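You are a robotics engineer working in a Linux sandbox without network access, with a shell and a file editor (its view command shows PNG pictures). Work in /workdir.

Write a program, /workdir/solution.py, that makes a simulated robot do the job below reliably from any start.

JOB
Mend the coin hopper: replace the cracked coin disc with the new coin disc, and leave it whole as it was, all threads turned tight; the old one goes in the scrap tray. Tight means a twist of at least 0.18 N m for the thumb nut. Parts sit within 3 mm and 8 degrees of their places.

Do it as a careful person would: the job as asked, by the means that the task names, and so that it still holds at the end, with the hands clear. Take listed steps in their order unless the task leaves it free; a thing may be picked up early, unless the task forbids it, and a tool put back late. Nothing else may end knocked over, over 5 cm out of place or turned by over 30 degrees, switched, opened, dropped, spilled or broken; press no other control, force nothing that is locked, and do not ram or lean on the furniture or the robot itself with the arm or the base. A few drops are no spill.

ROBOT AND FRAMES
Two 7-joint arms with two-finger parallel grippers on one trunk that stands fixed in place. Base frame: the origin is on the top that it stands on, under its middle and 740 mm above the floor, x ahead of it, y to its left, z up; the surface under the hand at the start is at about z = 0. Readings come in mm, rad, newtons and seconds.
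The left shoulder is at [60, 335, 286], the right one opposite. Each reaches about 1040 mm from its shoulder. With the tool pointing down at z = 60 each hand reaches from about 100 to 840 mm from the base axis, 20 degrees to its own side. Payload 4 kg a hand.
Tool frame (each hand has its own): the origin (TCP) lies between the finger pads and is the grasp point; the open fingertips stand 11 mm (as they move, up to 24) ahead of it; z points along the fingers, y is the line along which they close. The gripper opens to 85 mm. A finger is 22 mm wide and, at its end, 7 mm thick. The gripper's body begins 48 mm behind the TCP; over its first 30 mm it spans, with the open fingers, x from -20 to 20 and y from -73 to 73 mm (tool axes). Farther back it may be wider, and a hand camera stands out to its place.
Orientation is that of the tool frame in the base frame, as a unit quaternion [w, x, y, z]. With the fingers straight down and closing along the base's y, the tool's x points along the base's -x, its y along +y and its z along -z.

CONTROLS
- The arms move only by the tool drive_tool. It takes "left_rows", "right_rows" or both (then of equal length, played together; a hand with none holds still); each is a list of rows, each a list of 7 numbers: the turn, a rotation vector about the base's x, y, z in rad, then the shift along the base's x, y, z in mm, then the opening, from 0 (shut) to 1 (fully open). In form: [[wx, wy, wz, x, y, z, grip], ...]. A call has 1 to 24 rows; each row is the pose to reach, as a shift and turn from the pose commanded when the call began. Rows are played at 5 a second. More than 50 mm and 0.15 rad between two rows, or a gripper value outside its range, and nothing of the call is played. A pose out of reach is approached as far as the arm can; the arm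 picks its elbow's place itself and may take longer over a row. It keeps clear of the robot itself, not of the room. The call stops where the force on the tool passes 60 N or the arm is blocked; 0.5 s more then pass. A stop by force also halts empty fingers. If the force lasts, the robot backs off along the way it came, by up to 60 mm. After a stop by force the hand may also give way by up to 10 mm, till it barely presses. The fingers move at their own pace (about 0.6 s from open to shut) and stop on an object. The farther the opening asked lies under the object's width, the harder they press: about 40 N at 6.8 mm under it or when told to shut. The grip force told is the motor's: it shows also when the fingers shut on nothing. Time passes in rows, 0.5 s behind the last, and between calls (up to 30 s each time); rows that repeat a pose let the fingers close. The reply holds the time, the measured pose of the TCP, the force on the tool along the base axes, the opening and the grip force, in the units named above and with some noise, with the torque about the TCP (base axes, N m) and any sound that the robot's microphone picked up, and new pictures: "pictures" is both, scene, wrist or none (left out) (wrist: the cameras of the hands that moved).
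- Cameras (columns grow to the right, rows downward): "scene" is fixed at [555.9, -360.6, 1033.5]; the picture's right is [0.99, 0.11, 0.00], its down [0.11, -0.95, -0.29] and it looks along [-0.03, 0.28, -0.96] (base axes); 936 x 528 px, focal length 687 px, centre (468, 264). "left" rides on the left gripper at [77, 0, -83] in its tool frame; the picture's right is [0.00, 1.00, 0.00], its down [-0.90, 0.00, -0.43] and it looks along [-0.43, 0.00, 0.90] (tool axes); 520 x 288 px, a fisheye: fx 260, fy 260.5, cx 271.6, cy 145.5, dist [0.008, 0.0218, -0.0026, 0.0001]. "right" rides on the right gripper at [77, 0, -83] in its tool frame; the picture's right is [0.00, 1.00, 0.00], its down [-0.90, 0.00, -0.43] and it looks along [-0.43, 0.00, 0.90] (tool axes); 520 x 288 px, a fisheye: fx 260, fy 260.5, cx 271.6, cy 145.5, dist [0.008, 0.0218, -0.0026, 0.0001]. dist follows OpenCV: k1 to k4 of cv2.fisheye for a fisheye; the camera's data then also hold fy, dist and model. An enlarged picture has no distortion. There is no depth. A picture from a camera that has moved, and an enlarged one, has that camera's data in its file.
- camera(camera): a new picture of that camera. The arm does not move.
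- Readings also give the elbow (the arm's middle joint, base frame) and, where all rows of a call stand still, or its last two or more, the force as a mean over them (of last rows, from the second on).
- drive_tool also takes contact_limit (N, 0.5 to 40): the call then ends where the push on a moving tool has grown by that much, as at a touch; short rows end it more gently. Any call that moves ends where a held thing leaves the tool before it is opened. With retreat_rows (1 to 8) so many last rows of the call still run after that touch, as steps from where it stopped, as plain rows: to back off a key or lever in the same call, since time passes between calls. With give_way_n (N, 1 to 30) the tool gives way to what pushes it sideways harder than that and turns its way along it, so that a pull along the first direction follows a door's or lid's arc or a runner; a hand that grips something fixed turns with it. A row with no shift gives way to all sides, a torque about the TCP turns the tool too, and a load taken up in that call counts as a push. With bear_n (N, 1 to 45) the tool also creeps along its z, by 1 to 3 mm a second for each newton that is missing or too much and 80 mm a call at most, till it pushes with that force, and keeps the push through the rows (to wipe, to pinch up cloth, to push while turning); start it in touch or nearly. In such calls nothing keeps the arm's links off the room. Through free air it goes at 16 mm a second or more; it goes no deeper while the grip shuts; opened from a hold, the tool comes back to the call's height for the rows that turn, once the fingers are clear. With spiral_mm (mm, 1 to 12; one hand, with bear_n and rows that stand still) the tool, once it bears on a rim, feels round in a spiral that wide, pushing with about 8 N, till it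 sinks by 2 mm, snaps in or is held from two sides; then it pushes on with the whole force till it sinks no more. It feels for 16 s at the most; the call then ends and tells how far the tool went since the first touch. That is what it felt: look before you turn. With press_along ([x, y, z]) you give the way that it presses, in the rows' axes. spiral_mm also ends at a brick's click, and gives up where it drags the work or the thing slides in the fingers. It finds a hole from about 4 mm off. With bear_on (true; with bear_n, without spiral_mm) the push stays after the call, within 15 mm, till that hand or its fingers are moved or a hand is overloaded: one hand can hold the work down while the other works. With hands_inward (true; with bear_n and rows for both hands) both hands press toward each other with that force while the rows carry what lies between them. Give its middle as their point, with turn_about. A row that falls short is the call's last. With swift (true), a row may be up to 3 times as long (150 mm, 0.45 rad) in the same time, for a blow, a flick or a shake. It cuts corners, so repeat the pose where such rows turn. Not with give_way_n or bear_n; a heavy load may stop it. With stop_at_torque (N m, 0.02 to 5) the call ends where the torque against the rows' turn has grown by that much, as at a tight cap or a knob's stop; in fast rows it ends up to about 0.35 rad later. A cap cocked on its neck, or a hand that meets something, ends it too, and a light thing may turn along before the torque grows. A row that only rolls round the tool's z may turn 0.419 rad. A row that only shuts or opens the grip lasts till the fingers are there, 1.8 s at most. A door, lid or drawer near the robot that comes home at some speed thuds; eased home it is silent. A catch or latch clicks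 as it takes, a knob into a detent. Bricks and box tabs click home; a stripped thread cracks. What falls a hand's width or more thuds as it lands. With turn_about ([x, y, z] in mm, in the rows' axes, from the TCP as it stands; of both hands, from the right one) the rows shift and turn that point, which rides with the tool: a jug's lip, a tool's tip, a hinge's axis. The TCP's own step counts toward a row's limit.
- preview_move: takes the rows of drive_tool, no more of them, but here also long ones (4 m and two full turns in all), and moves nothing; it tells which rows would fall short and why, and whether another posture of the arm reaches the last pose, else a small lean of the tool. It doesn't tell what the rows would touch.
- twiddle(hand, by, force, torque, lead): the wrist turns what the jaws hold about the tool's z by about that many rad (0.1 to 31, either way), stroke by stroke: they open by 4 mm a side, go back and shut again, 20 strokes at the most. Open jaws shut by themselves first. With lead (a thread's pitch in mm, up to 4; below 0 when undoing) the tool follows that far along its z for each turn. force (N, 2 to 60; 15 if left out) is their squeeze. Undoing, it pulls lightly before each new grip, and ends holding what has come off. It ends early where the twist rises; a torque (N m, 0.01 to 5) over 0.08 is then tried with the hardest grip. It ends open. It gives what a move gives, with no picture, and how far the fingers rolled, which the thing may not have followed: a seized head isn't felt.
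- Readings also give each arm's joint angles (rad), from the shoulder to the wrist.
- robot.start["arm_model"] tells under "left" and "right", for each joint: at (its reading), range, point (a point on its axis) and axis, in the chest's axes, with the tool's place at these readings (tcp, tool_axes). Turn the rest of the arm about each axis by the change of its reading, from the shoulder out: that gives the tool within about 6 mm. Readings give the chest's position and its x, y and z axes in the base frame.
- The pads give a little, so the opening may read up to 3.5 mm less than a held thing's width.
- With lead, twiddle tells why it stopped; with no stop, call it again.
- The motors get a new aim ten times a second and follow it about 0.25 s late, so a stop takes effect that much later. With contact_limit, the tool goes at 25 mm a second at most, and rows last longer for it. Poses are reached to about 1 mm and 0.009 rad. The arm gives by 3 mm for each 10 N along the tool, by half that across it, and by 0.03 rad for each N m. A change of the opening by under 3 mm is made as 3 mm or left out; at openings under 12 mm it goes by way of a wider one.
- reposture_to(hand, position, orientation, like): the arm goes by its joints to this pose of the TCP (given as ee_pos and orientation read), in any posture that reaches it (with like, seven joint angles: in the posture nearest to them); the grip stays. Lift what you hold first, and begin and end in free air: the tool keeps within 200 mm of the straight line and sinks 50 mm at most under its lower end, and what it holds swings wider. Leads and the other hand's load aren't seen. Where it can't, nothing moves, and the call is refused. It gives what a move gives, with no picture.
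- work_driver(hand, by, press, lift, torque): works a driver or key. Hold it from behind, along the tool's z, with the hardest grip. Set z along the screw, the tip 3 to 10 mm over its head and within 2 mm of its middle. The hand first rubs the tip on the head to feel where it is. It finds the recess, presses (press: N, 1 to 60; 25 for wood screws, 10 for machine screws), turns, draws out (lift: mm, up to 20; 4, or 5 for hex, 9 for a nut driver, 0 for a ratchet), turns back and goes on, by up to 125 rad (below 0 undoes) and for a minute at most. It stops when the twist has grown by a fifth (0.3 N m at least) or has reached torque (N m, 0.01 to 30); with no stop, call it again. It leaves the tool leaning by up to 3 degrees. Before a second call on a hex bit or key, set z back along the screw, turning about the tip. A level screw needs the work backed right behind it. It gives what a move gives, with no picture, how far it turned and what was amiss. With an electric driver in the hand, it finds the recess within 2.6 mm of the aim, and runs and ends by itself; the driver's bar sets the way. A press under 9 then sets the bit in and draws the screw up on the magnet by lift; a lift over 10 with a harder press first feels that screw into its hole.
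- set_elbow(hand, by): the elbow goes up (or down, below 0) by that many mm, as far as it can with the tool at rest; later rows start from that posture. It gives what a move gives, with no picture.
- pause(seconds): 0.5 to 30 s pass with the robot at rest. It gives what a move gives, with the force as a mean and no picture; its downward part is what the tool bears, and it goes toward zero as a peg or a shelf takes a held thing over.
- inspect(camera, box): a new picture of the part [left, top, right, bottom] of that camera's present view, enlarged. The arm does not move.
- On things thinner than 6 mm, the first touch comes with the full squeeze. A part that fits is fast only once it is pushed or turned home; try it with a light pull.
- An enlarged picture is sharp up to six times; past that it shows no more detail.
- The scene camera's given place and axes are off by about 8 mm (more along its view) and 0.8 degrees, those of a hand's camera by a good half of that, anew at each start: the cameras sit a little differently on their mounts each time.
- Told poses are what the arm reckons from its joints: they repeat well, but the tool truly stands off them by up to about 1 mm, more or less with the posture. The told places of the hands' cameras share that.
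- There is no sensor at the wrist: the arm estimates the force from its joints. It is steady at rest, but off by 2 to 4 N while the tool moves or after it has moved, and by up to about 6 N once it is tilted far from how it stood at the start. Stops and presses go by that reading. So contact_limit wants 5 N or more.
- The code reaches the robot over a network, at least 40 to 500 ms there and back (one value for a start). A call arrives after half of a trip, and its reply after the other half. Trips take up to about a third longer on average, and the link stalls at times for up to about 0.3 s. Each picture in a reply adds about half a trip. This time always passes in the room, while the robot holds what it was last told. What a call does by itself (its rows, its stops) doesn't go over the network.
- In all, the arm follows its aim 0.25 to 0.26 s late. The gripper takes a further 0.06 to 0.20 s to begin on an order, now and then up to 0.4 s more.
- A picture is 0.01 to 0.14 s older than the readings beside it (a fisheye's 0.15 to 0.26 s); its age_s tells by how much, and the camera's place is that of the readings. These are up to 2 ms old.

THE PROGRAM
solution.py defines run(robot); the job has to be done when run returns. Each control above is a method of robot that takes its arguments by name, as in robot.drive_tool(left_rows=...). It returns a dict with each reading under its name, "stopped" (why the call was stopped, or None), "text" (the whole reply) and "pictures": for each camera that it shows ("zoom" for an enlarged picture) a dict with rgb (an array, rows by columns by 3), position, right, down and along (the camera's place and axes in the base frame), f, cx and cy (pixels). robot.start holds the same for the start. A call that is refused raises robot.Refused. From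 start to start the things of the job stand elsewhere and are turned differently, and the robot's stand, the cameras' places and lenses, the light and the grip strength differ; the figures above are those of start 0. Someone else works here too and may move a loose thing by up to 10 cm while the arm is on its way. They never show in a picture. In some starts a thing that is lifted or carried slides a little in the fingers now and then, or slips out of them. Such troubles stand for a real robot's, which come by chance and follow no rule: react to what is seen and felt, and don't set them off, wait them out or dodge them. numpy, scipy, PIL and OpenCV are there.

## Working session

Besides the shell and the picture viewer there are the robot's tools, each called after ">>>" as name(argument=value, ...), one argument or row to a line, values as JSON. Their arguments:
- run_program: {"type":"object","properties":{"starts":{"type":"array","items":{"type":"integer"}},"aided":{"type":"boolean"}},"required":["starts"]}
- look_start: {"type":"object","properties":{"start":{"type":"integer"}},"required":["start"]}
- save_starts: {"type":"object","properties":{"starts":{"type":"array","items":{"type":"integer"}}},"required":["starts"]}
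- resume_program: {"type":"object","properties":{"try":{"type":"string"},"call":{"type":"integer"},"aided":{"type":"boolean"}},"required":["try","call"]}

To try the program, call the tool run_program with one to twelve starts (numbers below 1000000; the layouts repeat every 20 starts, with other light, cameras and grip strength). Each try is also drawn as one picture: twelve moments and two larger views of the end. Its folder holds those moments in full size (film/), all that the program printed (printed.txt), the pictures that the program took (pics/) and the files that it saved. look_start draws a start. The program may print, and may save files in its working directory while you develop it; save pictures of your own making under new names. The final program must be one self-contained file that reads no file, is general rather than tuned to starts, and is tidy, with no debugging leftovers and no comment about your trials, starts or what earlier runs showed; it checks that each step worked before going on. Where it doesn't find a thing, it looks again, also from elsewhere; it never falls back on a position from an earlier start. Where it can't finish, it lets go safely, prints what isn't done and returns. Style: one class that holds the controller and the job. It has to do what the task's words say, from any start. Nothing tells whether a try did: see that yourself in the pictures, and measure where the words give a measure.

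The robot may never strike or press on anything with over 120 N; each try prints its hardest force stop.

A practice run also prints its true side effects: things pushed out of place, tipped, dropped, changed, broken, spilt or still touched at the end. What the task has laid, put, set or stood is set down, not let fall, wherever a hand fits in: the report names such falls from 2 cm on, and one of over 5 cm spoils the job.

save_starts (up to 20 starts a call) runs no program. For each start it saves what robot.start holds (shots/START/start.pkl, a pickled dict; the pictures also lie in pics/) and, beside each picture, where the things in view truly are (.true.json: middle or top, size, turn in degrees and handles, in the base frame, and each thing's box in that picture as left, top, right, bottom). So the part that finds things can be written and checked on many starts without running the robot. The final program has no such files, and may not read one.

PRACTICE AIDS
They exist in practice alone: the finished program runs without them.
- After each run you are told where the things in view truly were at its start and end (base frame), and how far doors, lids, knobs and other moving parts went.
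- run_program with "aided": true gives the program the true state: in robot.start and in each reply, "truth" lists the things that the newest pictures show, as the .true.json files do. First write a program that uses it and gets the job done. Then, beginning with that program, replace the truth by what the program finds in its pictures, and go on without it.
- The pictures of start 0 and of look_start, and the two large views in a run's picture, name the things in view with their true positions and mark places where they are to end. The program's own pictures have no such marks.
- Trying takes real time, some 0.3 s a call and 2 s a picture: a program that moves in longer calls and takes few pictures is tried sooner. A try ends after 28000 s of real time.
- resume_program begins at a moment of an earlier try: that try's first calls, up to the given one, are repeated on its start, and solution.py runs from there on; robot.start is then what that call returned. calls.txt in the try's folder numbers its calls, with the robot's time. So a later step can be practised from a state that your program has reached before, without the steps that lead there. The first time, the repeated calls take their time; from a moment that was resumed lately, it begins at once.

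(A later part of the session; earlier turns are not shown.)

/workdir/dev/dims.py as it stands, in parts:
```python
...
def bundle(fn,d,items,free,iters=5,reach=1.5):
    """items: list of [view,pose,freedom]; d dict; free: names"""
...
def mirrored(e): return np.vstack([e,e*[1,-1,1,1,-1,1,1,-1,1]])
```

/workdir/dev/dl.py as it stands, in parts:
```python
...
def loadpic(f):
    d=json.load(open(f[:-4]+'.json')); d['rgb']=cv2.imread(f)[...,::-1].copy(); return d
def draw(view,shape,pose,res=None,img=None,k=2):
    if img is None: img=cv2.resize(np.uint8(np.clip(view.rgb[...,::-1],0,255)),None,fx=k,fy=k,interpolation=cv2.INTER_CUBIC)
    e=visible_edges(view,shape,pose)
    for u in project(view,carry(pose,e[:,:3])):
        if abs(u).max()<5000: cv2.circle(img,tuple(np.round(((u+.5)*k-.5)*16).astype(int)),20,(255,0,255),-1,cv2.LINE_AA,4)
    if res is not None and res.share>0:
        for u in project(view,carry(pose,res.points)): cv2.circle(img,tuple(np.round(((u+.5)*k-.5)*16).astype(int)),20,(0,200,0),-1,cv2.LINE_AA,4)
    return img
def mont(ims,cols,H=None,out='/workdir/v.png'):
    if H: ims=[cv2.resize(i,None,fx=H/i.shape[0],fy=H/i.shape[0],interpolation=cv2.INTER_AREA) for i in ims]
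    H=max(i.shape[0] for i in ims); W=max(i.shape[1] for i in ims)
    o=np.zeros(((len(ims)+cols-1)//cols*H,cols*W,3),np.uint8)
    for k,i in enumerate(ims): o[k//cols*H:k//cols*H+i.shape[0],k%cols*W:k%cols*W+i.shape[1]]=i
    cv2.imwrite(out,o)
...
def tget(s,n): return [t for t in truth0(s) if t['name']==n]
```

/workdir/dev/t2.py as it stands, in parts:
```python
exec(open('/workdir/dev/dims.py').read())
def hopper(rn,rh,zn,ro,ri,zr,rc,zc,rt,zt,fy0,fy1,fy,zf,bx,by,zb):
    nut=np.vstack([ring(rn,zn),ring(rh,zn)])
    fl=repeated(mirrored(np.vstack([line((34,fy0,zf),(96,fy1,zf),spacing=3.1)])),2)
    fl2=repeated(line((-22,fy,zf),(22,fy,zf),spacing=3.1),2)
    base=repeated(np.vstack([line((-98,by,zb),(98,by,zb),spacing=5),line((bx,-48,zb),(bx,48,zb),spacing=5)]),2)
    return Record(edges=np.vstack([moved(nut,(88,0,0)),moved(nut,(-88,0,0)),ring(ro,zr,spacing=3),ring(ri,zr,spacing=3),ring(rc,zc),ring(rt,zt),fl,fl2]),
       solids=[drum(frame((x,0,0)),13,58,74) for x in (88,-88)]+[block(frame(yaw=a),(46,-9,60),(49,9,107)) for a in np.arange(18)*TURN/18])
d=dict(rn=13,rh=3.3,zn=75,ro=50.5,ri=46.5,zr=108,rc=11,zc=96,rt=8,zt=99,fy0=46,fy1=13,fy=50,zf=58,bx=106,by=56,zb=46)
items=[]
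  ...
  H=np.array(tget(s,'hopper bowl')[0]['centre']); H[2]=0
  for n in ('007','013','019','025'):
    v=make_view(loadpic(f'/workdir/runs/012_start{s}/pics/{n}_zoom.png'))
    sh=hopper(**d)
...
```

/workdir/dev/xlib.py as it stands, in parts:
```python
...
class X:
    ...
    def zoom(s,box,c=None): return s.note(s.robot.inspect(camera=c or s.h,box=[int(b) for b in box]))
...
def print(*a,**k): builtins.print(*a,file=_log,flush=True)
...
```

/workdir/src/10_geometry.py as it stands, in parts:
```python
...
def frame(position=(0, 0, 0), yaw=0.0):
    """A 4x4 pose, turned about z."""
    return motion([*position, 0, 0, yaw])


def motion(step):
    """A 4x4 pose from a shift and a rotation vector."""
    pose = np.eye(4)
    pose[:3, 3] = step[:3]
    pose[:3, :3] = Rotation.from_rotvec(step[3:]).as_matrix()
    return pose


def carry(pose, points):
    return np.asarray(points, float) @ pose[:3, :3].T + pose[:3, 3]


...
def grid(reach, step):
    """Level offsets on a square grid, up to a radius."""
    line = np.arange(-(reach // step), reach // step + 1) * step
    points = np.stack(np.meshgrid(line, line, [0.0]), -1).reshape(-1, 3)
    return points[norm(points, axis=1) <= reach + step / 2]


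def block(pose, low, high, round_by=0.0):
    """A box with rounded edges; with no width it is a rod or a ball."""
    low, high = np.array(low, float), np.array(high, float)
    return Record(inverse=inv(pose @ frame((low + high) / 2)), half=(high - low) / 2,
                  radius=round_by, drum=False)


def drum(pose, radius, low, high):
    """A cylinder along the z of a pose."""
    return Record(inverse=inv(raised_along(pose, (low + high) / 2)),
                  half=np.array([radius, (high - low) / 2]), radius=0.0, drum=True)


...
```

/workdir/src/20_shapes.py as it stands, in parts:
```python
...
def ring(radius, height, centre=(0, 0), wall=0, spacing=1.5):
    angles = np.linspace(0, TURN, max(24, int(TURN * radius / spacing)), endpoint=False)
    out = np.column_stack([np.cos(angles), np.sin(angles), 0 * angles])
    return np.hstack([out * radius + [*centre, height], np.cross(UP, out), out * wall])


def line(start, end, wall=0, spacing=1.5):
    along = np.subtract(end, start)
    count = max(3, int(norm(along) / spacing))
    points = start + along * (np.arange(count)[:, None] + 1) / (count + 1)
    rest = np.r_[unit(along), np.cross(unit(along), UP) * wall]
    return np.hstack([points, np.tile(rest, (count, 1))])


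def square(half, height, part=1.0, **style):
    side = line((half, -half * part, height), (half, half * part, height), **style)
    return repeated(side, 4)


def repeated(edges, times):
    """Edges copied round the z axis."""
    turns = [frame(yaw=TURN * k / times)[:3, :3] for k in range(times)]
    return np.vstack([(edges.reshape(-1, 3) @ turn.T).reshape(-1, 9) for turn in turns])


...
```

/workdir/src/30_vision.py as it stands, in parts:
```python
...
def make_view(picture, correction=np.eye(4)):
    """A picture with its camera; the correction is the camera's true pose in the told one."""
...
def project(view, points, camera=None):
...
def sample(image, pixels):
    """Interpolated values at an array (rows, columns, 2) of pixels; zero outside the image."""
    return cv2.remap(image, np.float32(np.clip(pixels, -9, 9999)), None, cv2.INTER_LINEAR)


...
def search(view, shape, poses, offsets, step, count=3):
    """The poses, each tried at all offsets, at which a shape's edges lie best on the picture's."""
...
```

View /workdir/v.png

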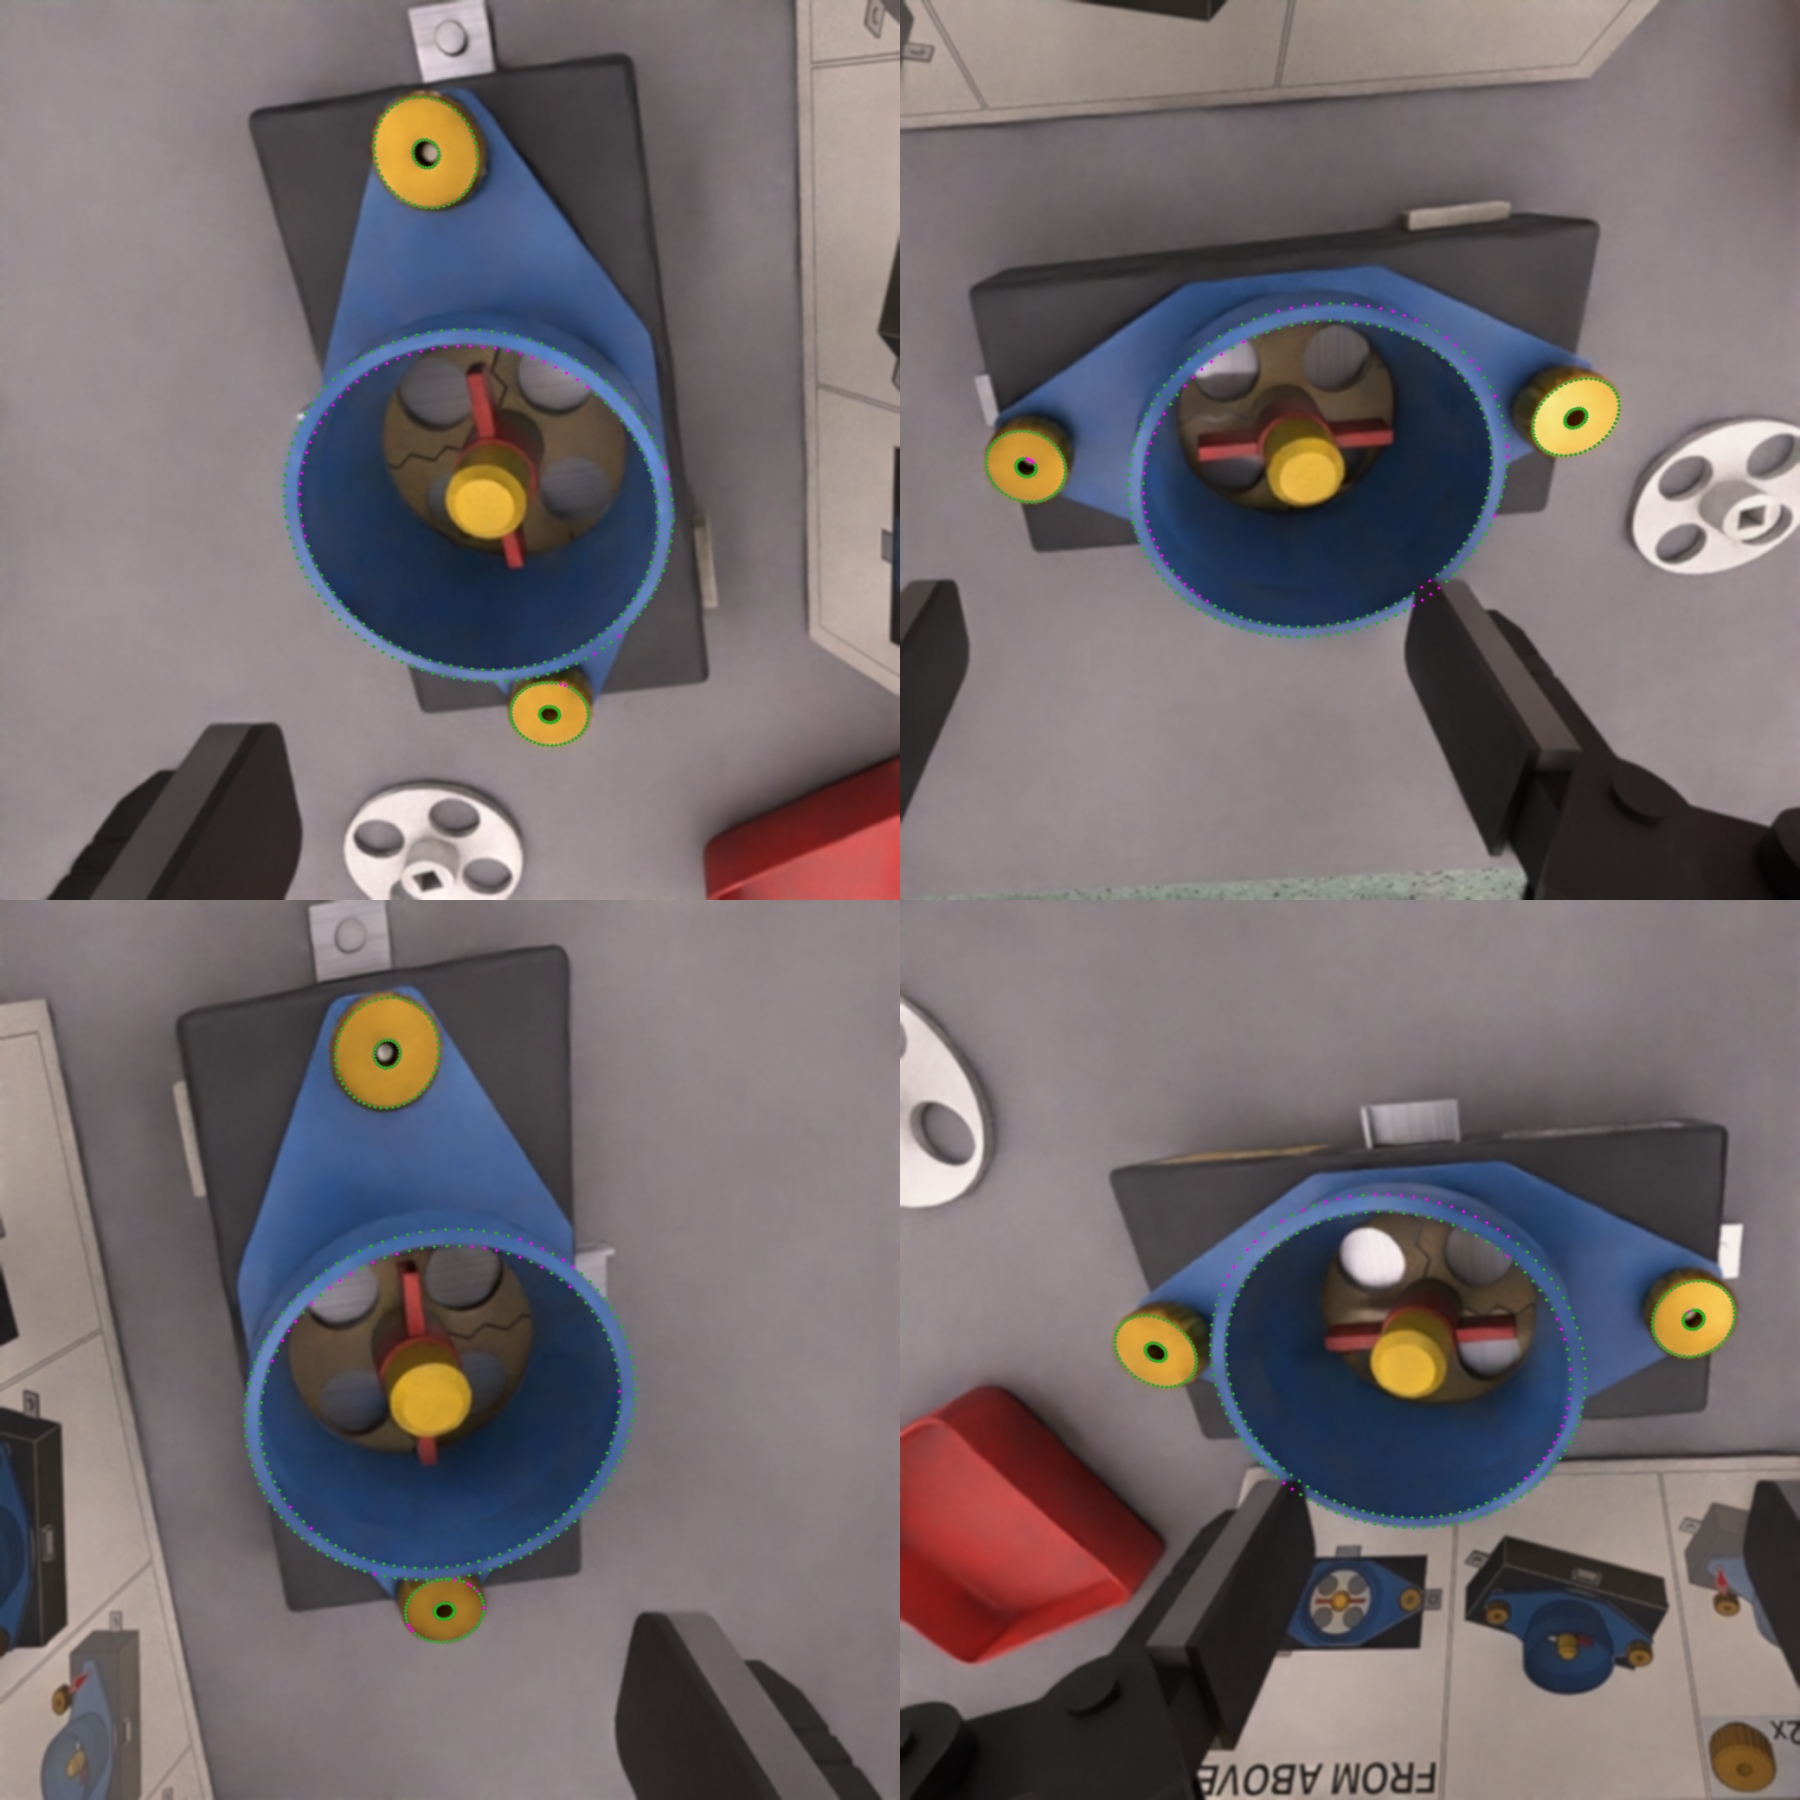

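```bash
cd /workdir && cat >> dev/dl.py <<'E'
def zooms(run): return sorted(glob.glob(f'/workdir/runs/{run}/pics/*zoom.png'))
def rect(view,pose,z,half,res,tick=10):
    xs=np.arange(-half[0],half[0],res); ys=np.arange(half[1],-half[1],-res)
    P=np.stack(np.meshgrid(xs,ys,[z]),-1)[:,:,0]
    img=np.uint8(np.clip(sample(view.rgb,project(view,carry(pose,P)))[...,::-1],0,255)).copy()
    for x in np.arange(-(half[0]//tick)*tick,half[0],tick):
        for y in np.arange(-(half[1]//tick)*tick,half[1],tick):
            cv2.circle(img,(int(round((x+half[0])/res)),int(round((half[1]-y)/res))),2 if x==0 or y==0 else 1,(0,255,0) if x%(5*tick) or y%(5*tick) else (0,0,255),-1)
    return img
E
sed -i "s#for n in ('007','013','019','025'):#for f in zooms(f'012_start{s}')[:4]:#; s#loadpic(f'/workdir/runs/012_start{s}/pics/{n}_zoom.png')#loadpic(f)#" dev/t2.py && sed -i 's#^d=bundle.*#mont([rect(items[k][0],items[k][1],z,(120,65),.3) for k,z in ((2,58),(1,58),(2,46),(1,46))],2); sys.exit()\n&#' dev/t2.py && python3 dev/t2.py
```

```text
(no output)
```

View /workdir/v.png

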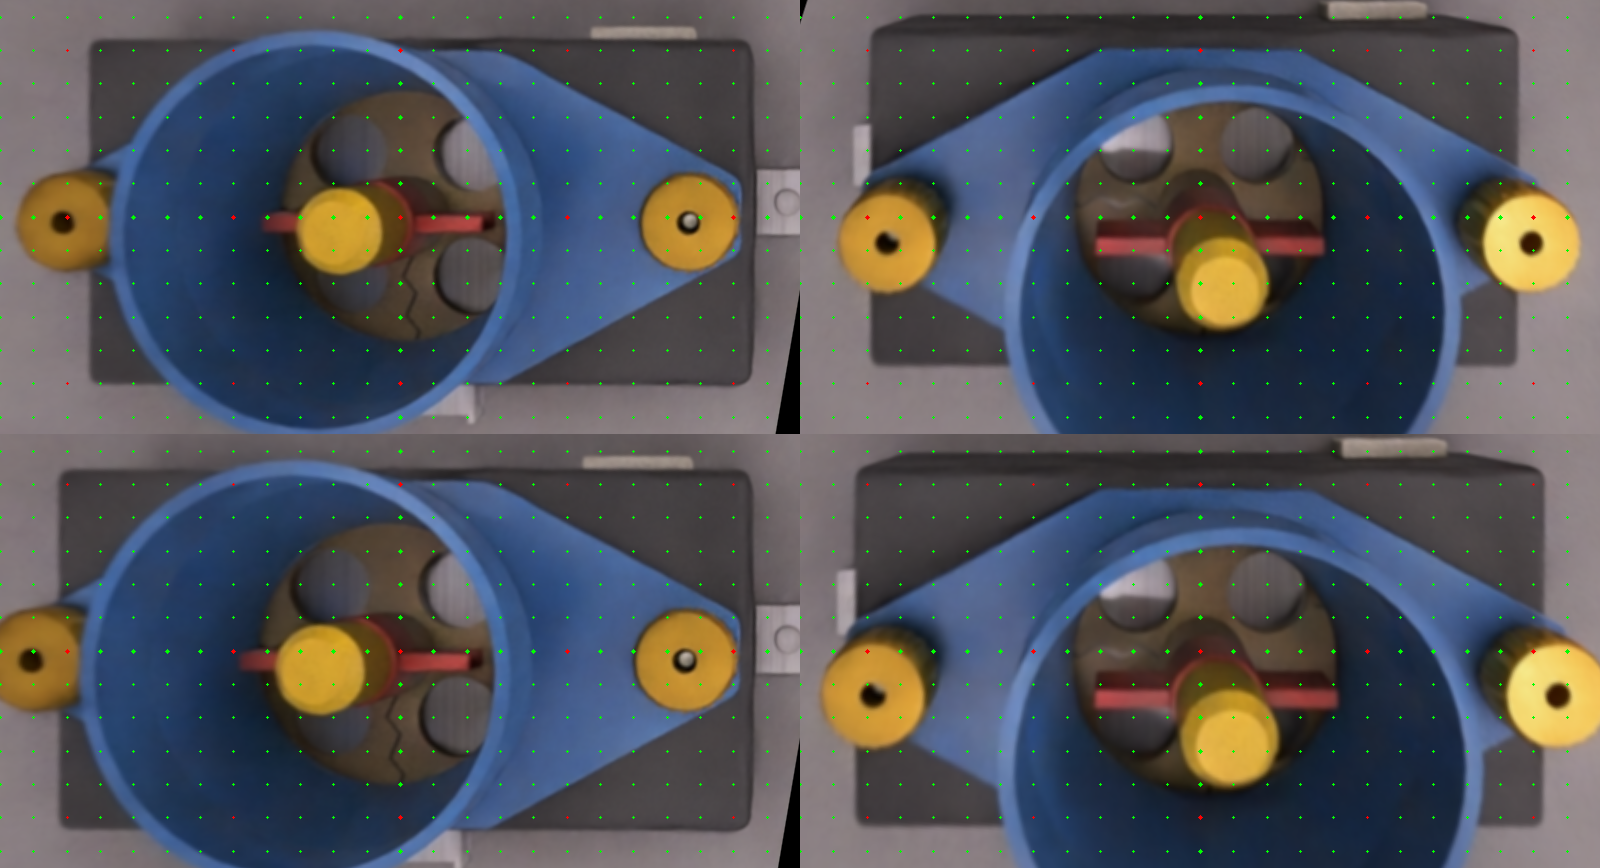

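```bash
cd /workdir && sed -i '/sys.exit/d; s/fy0=46,fy1=13/fy0=47.8,fy1=14.2/' dev/t2.py && python3 dev/t2.py && cat > dev/t3.py <<'E'
exec(open('/workdir/dev/dims.py').read())
MOUNT=np.eye(4); MOUNT[:3,:3]=Rotation.from_matrix(np.column_stack([[0,1,0],[-.9021,0,-.4314],[-.4314,0,.9021]])).as_matrix(); MOUNT[:3,3]=[77,0,-83]
def V(f,w):
    v=make_view(loadpic(f)); v.tool=v.told@inv(MOUNT)
    v.hidden=[block(v.tool,(-11.5,s*w/2,-14),(11.5,s*(w/2+8),24.5)) if s>0 else block(v.tool,(-11.5,-w/2-8,-14),(11.5,-w/2,24.5)) for s in (1,-1)]+[block(v.tool,(-14,w/2+3,-50),(14,w/2+30,15)),block(v.tool,(-14,-w/2-30,-50),(14,-w/2-3,15))]
    return v
def init(v,sh,z,yaws=(0,),inhand=None,reach=12,fr=[3,3,5,.02,.02,.1]):
    c=v.tool[:3,3].copy(); c[2]=z if inhand is None else c[2]-inhand
    cs=search(v,sh,[frame(c+[0,0,dz],y) for y in yaws for dz in (-5,0,5)],grid(reach,1),1)
    r=max([fit(v,sh,p,fr,2) for p in cs],key=lambda r:r.share); return [v,r.pose,fr]
def disc(R,h,rh,ch,hub,H,sq):
    holes=repeated(np.vstack([ring(rh,h,(ch,ch)),ring(rh,0,(ch,ch),wall=-1,spacing=3)]),4)
    return Record(edges=np.vstack([ring(R,h,spacing=2),holes,ring(hub,H,spacing=1),square(sq,H,spacing=.9)]),solids=[drum(I,hub,0,H)])
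ims=[]
d=dict(R=41.5,h=4,rh=12,ch=18.4,hub=12,H=19,sq=5.7)
items=[]
for s in (20,21,22,25,30,31,32,34,36,37):
    z=zooms(f'012_start{s}')
    items.append(init(V(z[4],38),disc(**d),0,np.arange(0,90,6)*TURN/360)); items.append(init(V(z[5],24),disc(**d),0,np.arange(0,90,6)*TURN/360,inhand=31))
d=bundle(disc,d,items,['rh','ch','hub','H','sq'],iters=7); ims+=[draw(v,disc(**d),p,fit(v,disc(**d),p,f,.5),k=1) for v,p,f in items[:2]]
def nut(R,rh,H,Rk,zk): return Record(edges=np.vstack([ring(R,H,spacing=1),ring(rh,H,spacing=.6),ring(Rk,zk,wall=1,spacing=1)]),solids=[drum(I,12.5,0,H)])
d=dict(R=13,rh=3.3,H=17,Rk=13.5,zk=0)
items=[init(V(f'/workdir/runs/008_start{s}/pics/{n}_zoom.png',w),nut(**d),0,inhand=ih,fr=[3,3,5,.01,.01,.001]) for s in (0,) for n,w,ih in (('049',27,33),('057',40,None),('104',27,33),('112',40,None))]
d=bundle(nut,d,items,['rh','Rk'],iters=5); ims+=[draw(v,nut(**d),p,fit(v,nut(**d),p,f,.5),k=1) for v,p,f in items[:2]]
def cap(R,zc,rt,H): return Record(edges=np.vstack([ring(R,zc,spacing=1),ring(rt,H,spacing=1),ring(R,0,wall=1,spacing=1)]),solids=[drum(I,R,0,zc),drum(I,rt,0,H)])
d=dict(R=11,zc=16,rt=8,H=19); fr=[3,3,5,.005,.005,.001]
items=[init(V('/workdir/runs/008_start0/pics/132_zoom.png',40),cap(**d),80,fr=fr),init(V('/workdir/runs/009_start0/pics/150_zoom.png',22),cap(**d),0,inhand=26,fr=fr),init(V('/workdir/runs/009_start0/pics/157_zoom.png',40),cap(**d),0,fr=fr)]
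d=bundle(cap,d,items,['zc','rt','H'],iters=5); ims+=[draw(v,cap(**d),p,fit(v,cap(**d),p,f,.5),k=1) for v,p,f in items]
def stir(hub,H,sq,L,w,h):
    arm=np.vstack([mirrored(line((13,w,h),(29,w,h),spacing=.9)),line((L,-1.8,h),(L,1.8,h),spacing=.5)])
    return Record(edges=np.vstack([ring(hub,H,spacing=1),square(sq,H,spacing=.9),repeated(arm,2),ring(hub,0,wall=1,spacing=1)]),solids=[drum(I,hub,0,H),block(I,(-L,-w,2),(L,w,h))])
d=dict(hub=12,H=14,sq=5.7,L=31,w=2.4,h=13); fr=[3,3,5,.005,.005,.05]
items=[init(V('/workdir/runs/009_start0/pics/160_zoom.png',40),stir(**d),65,fr=fr),init(V('/workdir/runs/009_start0/pics/168_zoom.png',24),stir(**d),0,inhand=26,fr=fr),init(V('/workdir/runs/009_start0/pics/175_zoom.png',40),stir(**d),0,fr=fr)]
d=bundle(stir,d,items,['sq','L','w','h','H'],iters=5); ims+=[draw(v,stir(**d),p,fit(v,stir(**d),p,f,.5),k=1) for v,p,f in items]
mont(ims,4,420)
E
python3 dev/t3.py
```

```text
share [0.94 0.94 0.95 0.95 0.97 0.96 0.94 0.95 0.92 0.95 0.95 0.93 0.96 0.94 0.95 0.95 0.92 0.93 0.9  0.93 0.94 0.96 0.94 0.96 0.94 0.94 0.95 0.96 0.95 0.94 0.92 0.91 0.96 0.96 0.94 0.97 0.94 0.95 0.92
 0.93 0.96 0.95 0.94 0.95] rms 0.22
{'rn': (13.07, 0.01), 'rh': (3.13, 0.01), 'ro': (50.42, 0.01), 'ri': (46.85, 0.01), 'zr': (108.05, 0.04), 'rc': (10.98, 0.01), 'zc': (95.81, 0.05), 'rt': (7.96, 0.02), 'zt': (99.04, 0.06), 'fy0': (47.88, 0.03), 'fy1': (14.38, 0.03), 'fy': (50.34, 0.03), 'zf': (57.5, 0.07)}
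share [0.9  0.79 0.91 0.82 0.92 0.76 0.91 0.77 0.91 0.78 0.9  0.79 0.88 0.8  0.91 0.81 0.91 0.78 0.92 0.78] rms 0.32
{'rh': (11.88, 0.0), 'ch': (19.01, 0.01), 'hub': (11.98, 0.01), 'H': (17.84, 0.02), 'sq': (5.57, 0.01)}
share [0.78 0.84 0.78 0.82] rms 0.35
{'rh': (3.34, 0.01), 'Rk': (13.09, 0.05)}
share [0.96 0.91 0.99] rms 0.3
{'zc': (16.13, 0.14), 'rt': (8.0, 0.02), 'H': (19.21, 0.16)}
share [0.92 0.87 0.95] rms 0.48
{'sq': (5.58, 0.02), 'L': (31.0, 0.05), 'w': (2.45, 0.01), 'h': (11.22, 0.12), 'H': (13.7, 0.15)}
```

View /workdir/v.png

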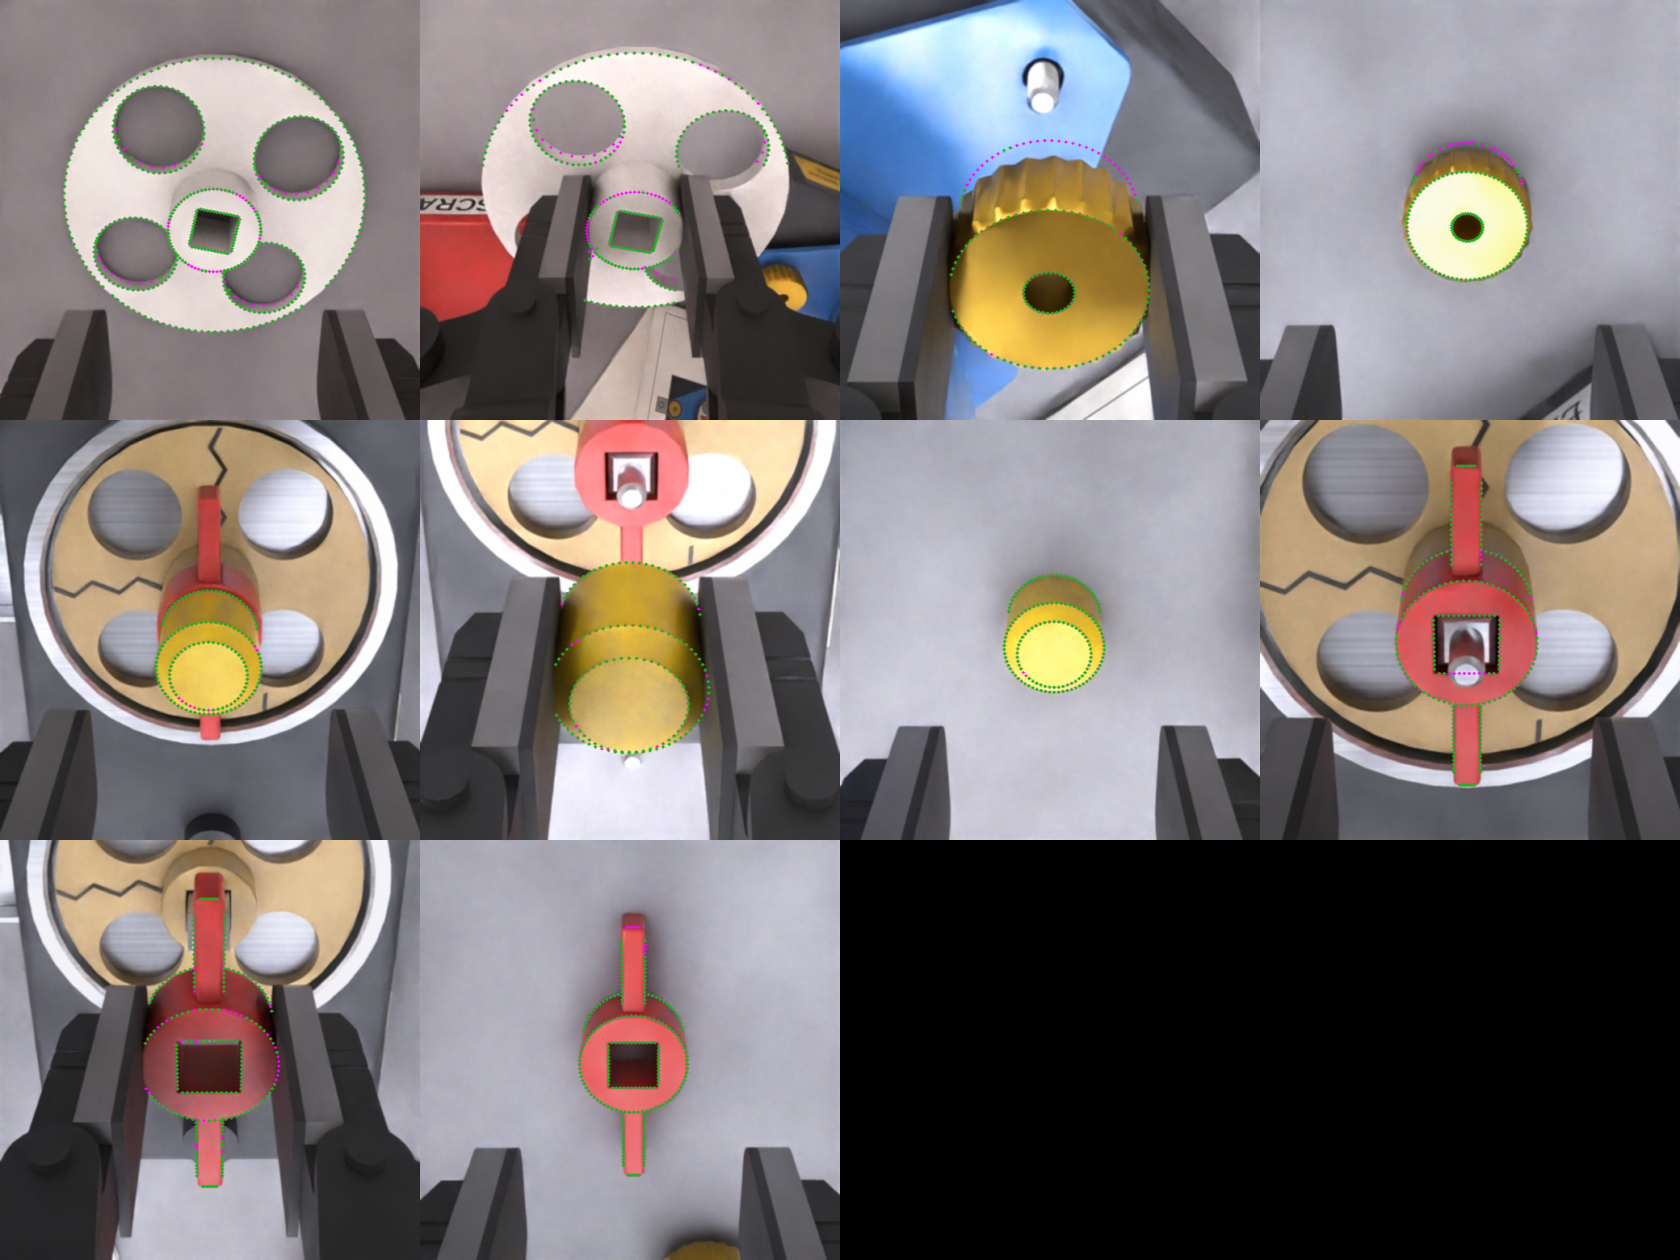

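```bash
cd /workdir && cat > dev/t4.py <<'E'
exec(open('/workdir/dev/dims.py').read())
exec(open('/workdir/dev/t2.py').read().split('d=dict')[0])
d=dict(rn=13.07,rh=3.2,zn=75,ro=50.4,ri=46.85,zr=108,rc=11,zc=96,rt=8,zt=99,fy0=47.9,fy1=14.4,fy=50.3,zf=57.5,bx=105,by=54,zb=46)
sh=hopper(**d); ims=[]
for s in (16,2,6,11):
    v=make_view(loadpic(f'/workdir/shots/{s}/pics/000_scene.png')); b=tget(s,'hopper bowl')[0]; H=frame([*b['centre'][:2],0],math.radians(b['yaw']))
    r=max([fit(v,sh,p,[5,5,5,.01,.01,.02],4) for p in search(v,sh,[H],grid(40,2),2)],key=lambda r:r.share); print(s,r.share,r.pose[:3,3]-H[:3,3])
    v.pose=H@inv(r.pose)@v.pose
    L=tget(s,'coin hopper leaflet')[0]; P=frame([*L['centre'][:2],0],math.radians(L['yaw']))
    k=3; img=cv2.resize(np.uint8(v.rgb[...,::-1]),None,fx=k,fy=k,interpolation=cv2.INTER_CUBIC)
    for x in (-210,210):
        for y in range(-96,97,24):
            for z in (0,66,133,199,265):
                u=project(v,carry(P,[x,y,z])); cv2.circle(img,tuple(((u+.5)*k).astype(int)),3,(0,0,255) if y==0 else (0,200,0),-1)
    u=project(v,carry(P,[0,0,120]))*k; img=cv2.copyMakeBorder(img,600,600,600,600,0)
    if s in (16,2): ims.append(cv2.resize(img[int(u[1])+50:int(u[1])+1150,int(u[0]):int(u[0])+1200],(850,780),interpolation=cv2.INTER_AREA))
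    else: ims.append(rect(v,P@motion([0,-96,0,math.radians(63),0,0])@frame((0,150,0)),0,(230,170),.54))
mont(ims,2)
E
python3 dev/t4.py
```

```text
16 0.5984251968503937 [-7.28 -8.06  4.94]
2 0.8967495219885278 [-16.32   6.69  -0.06]
6 0.7410207939508506 [-4.46 35.94  2.87]
11 0.7504761904761905 [-17.03  -3.2    3.46]
```

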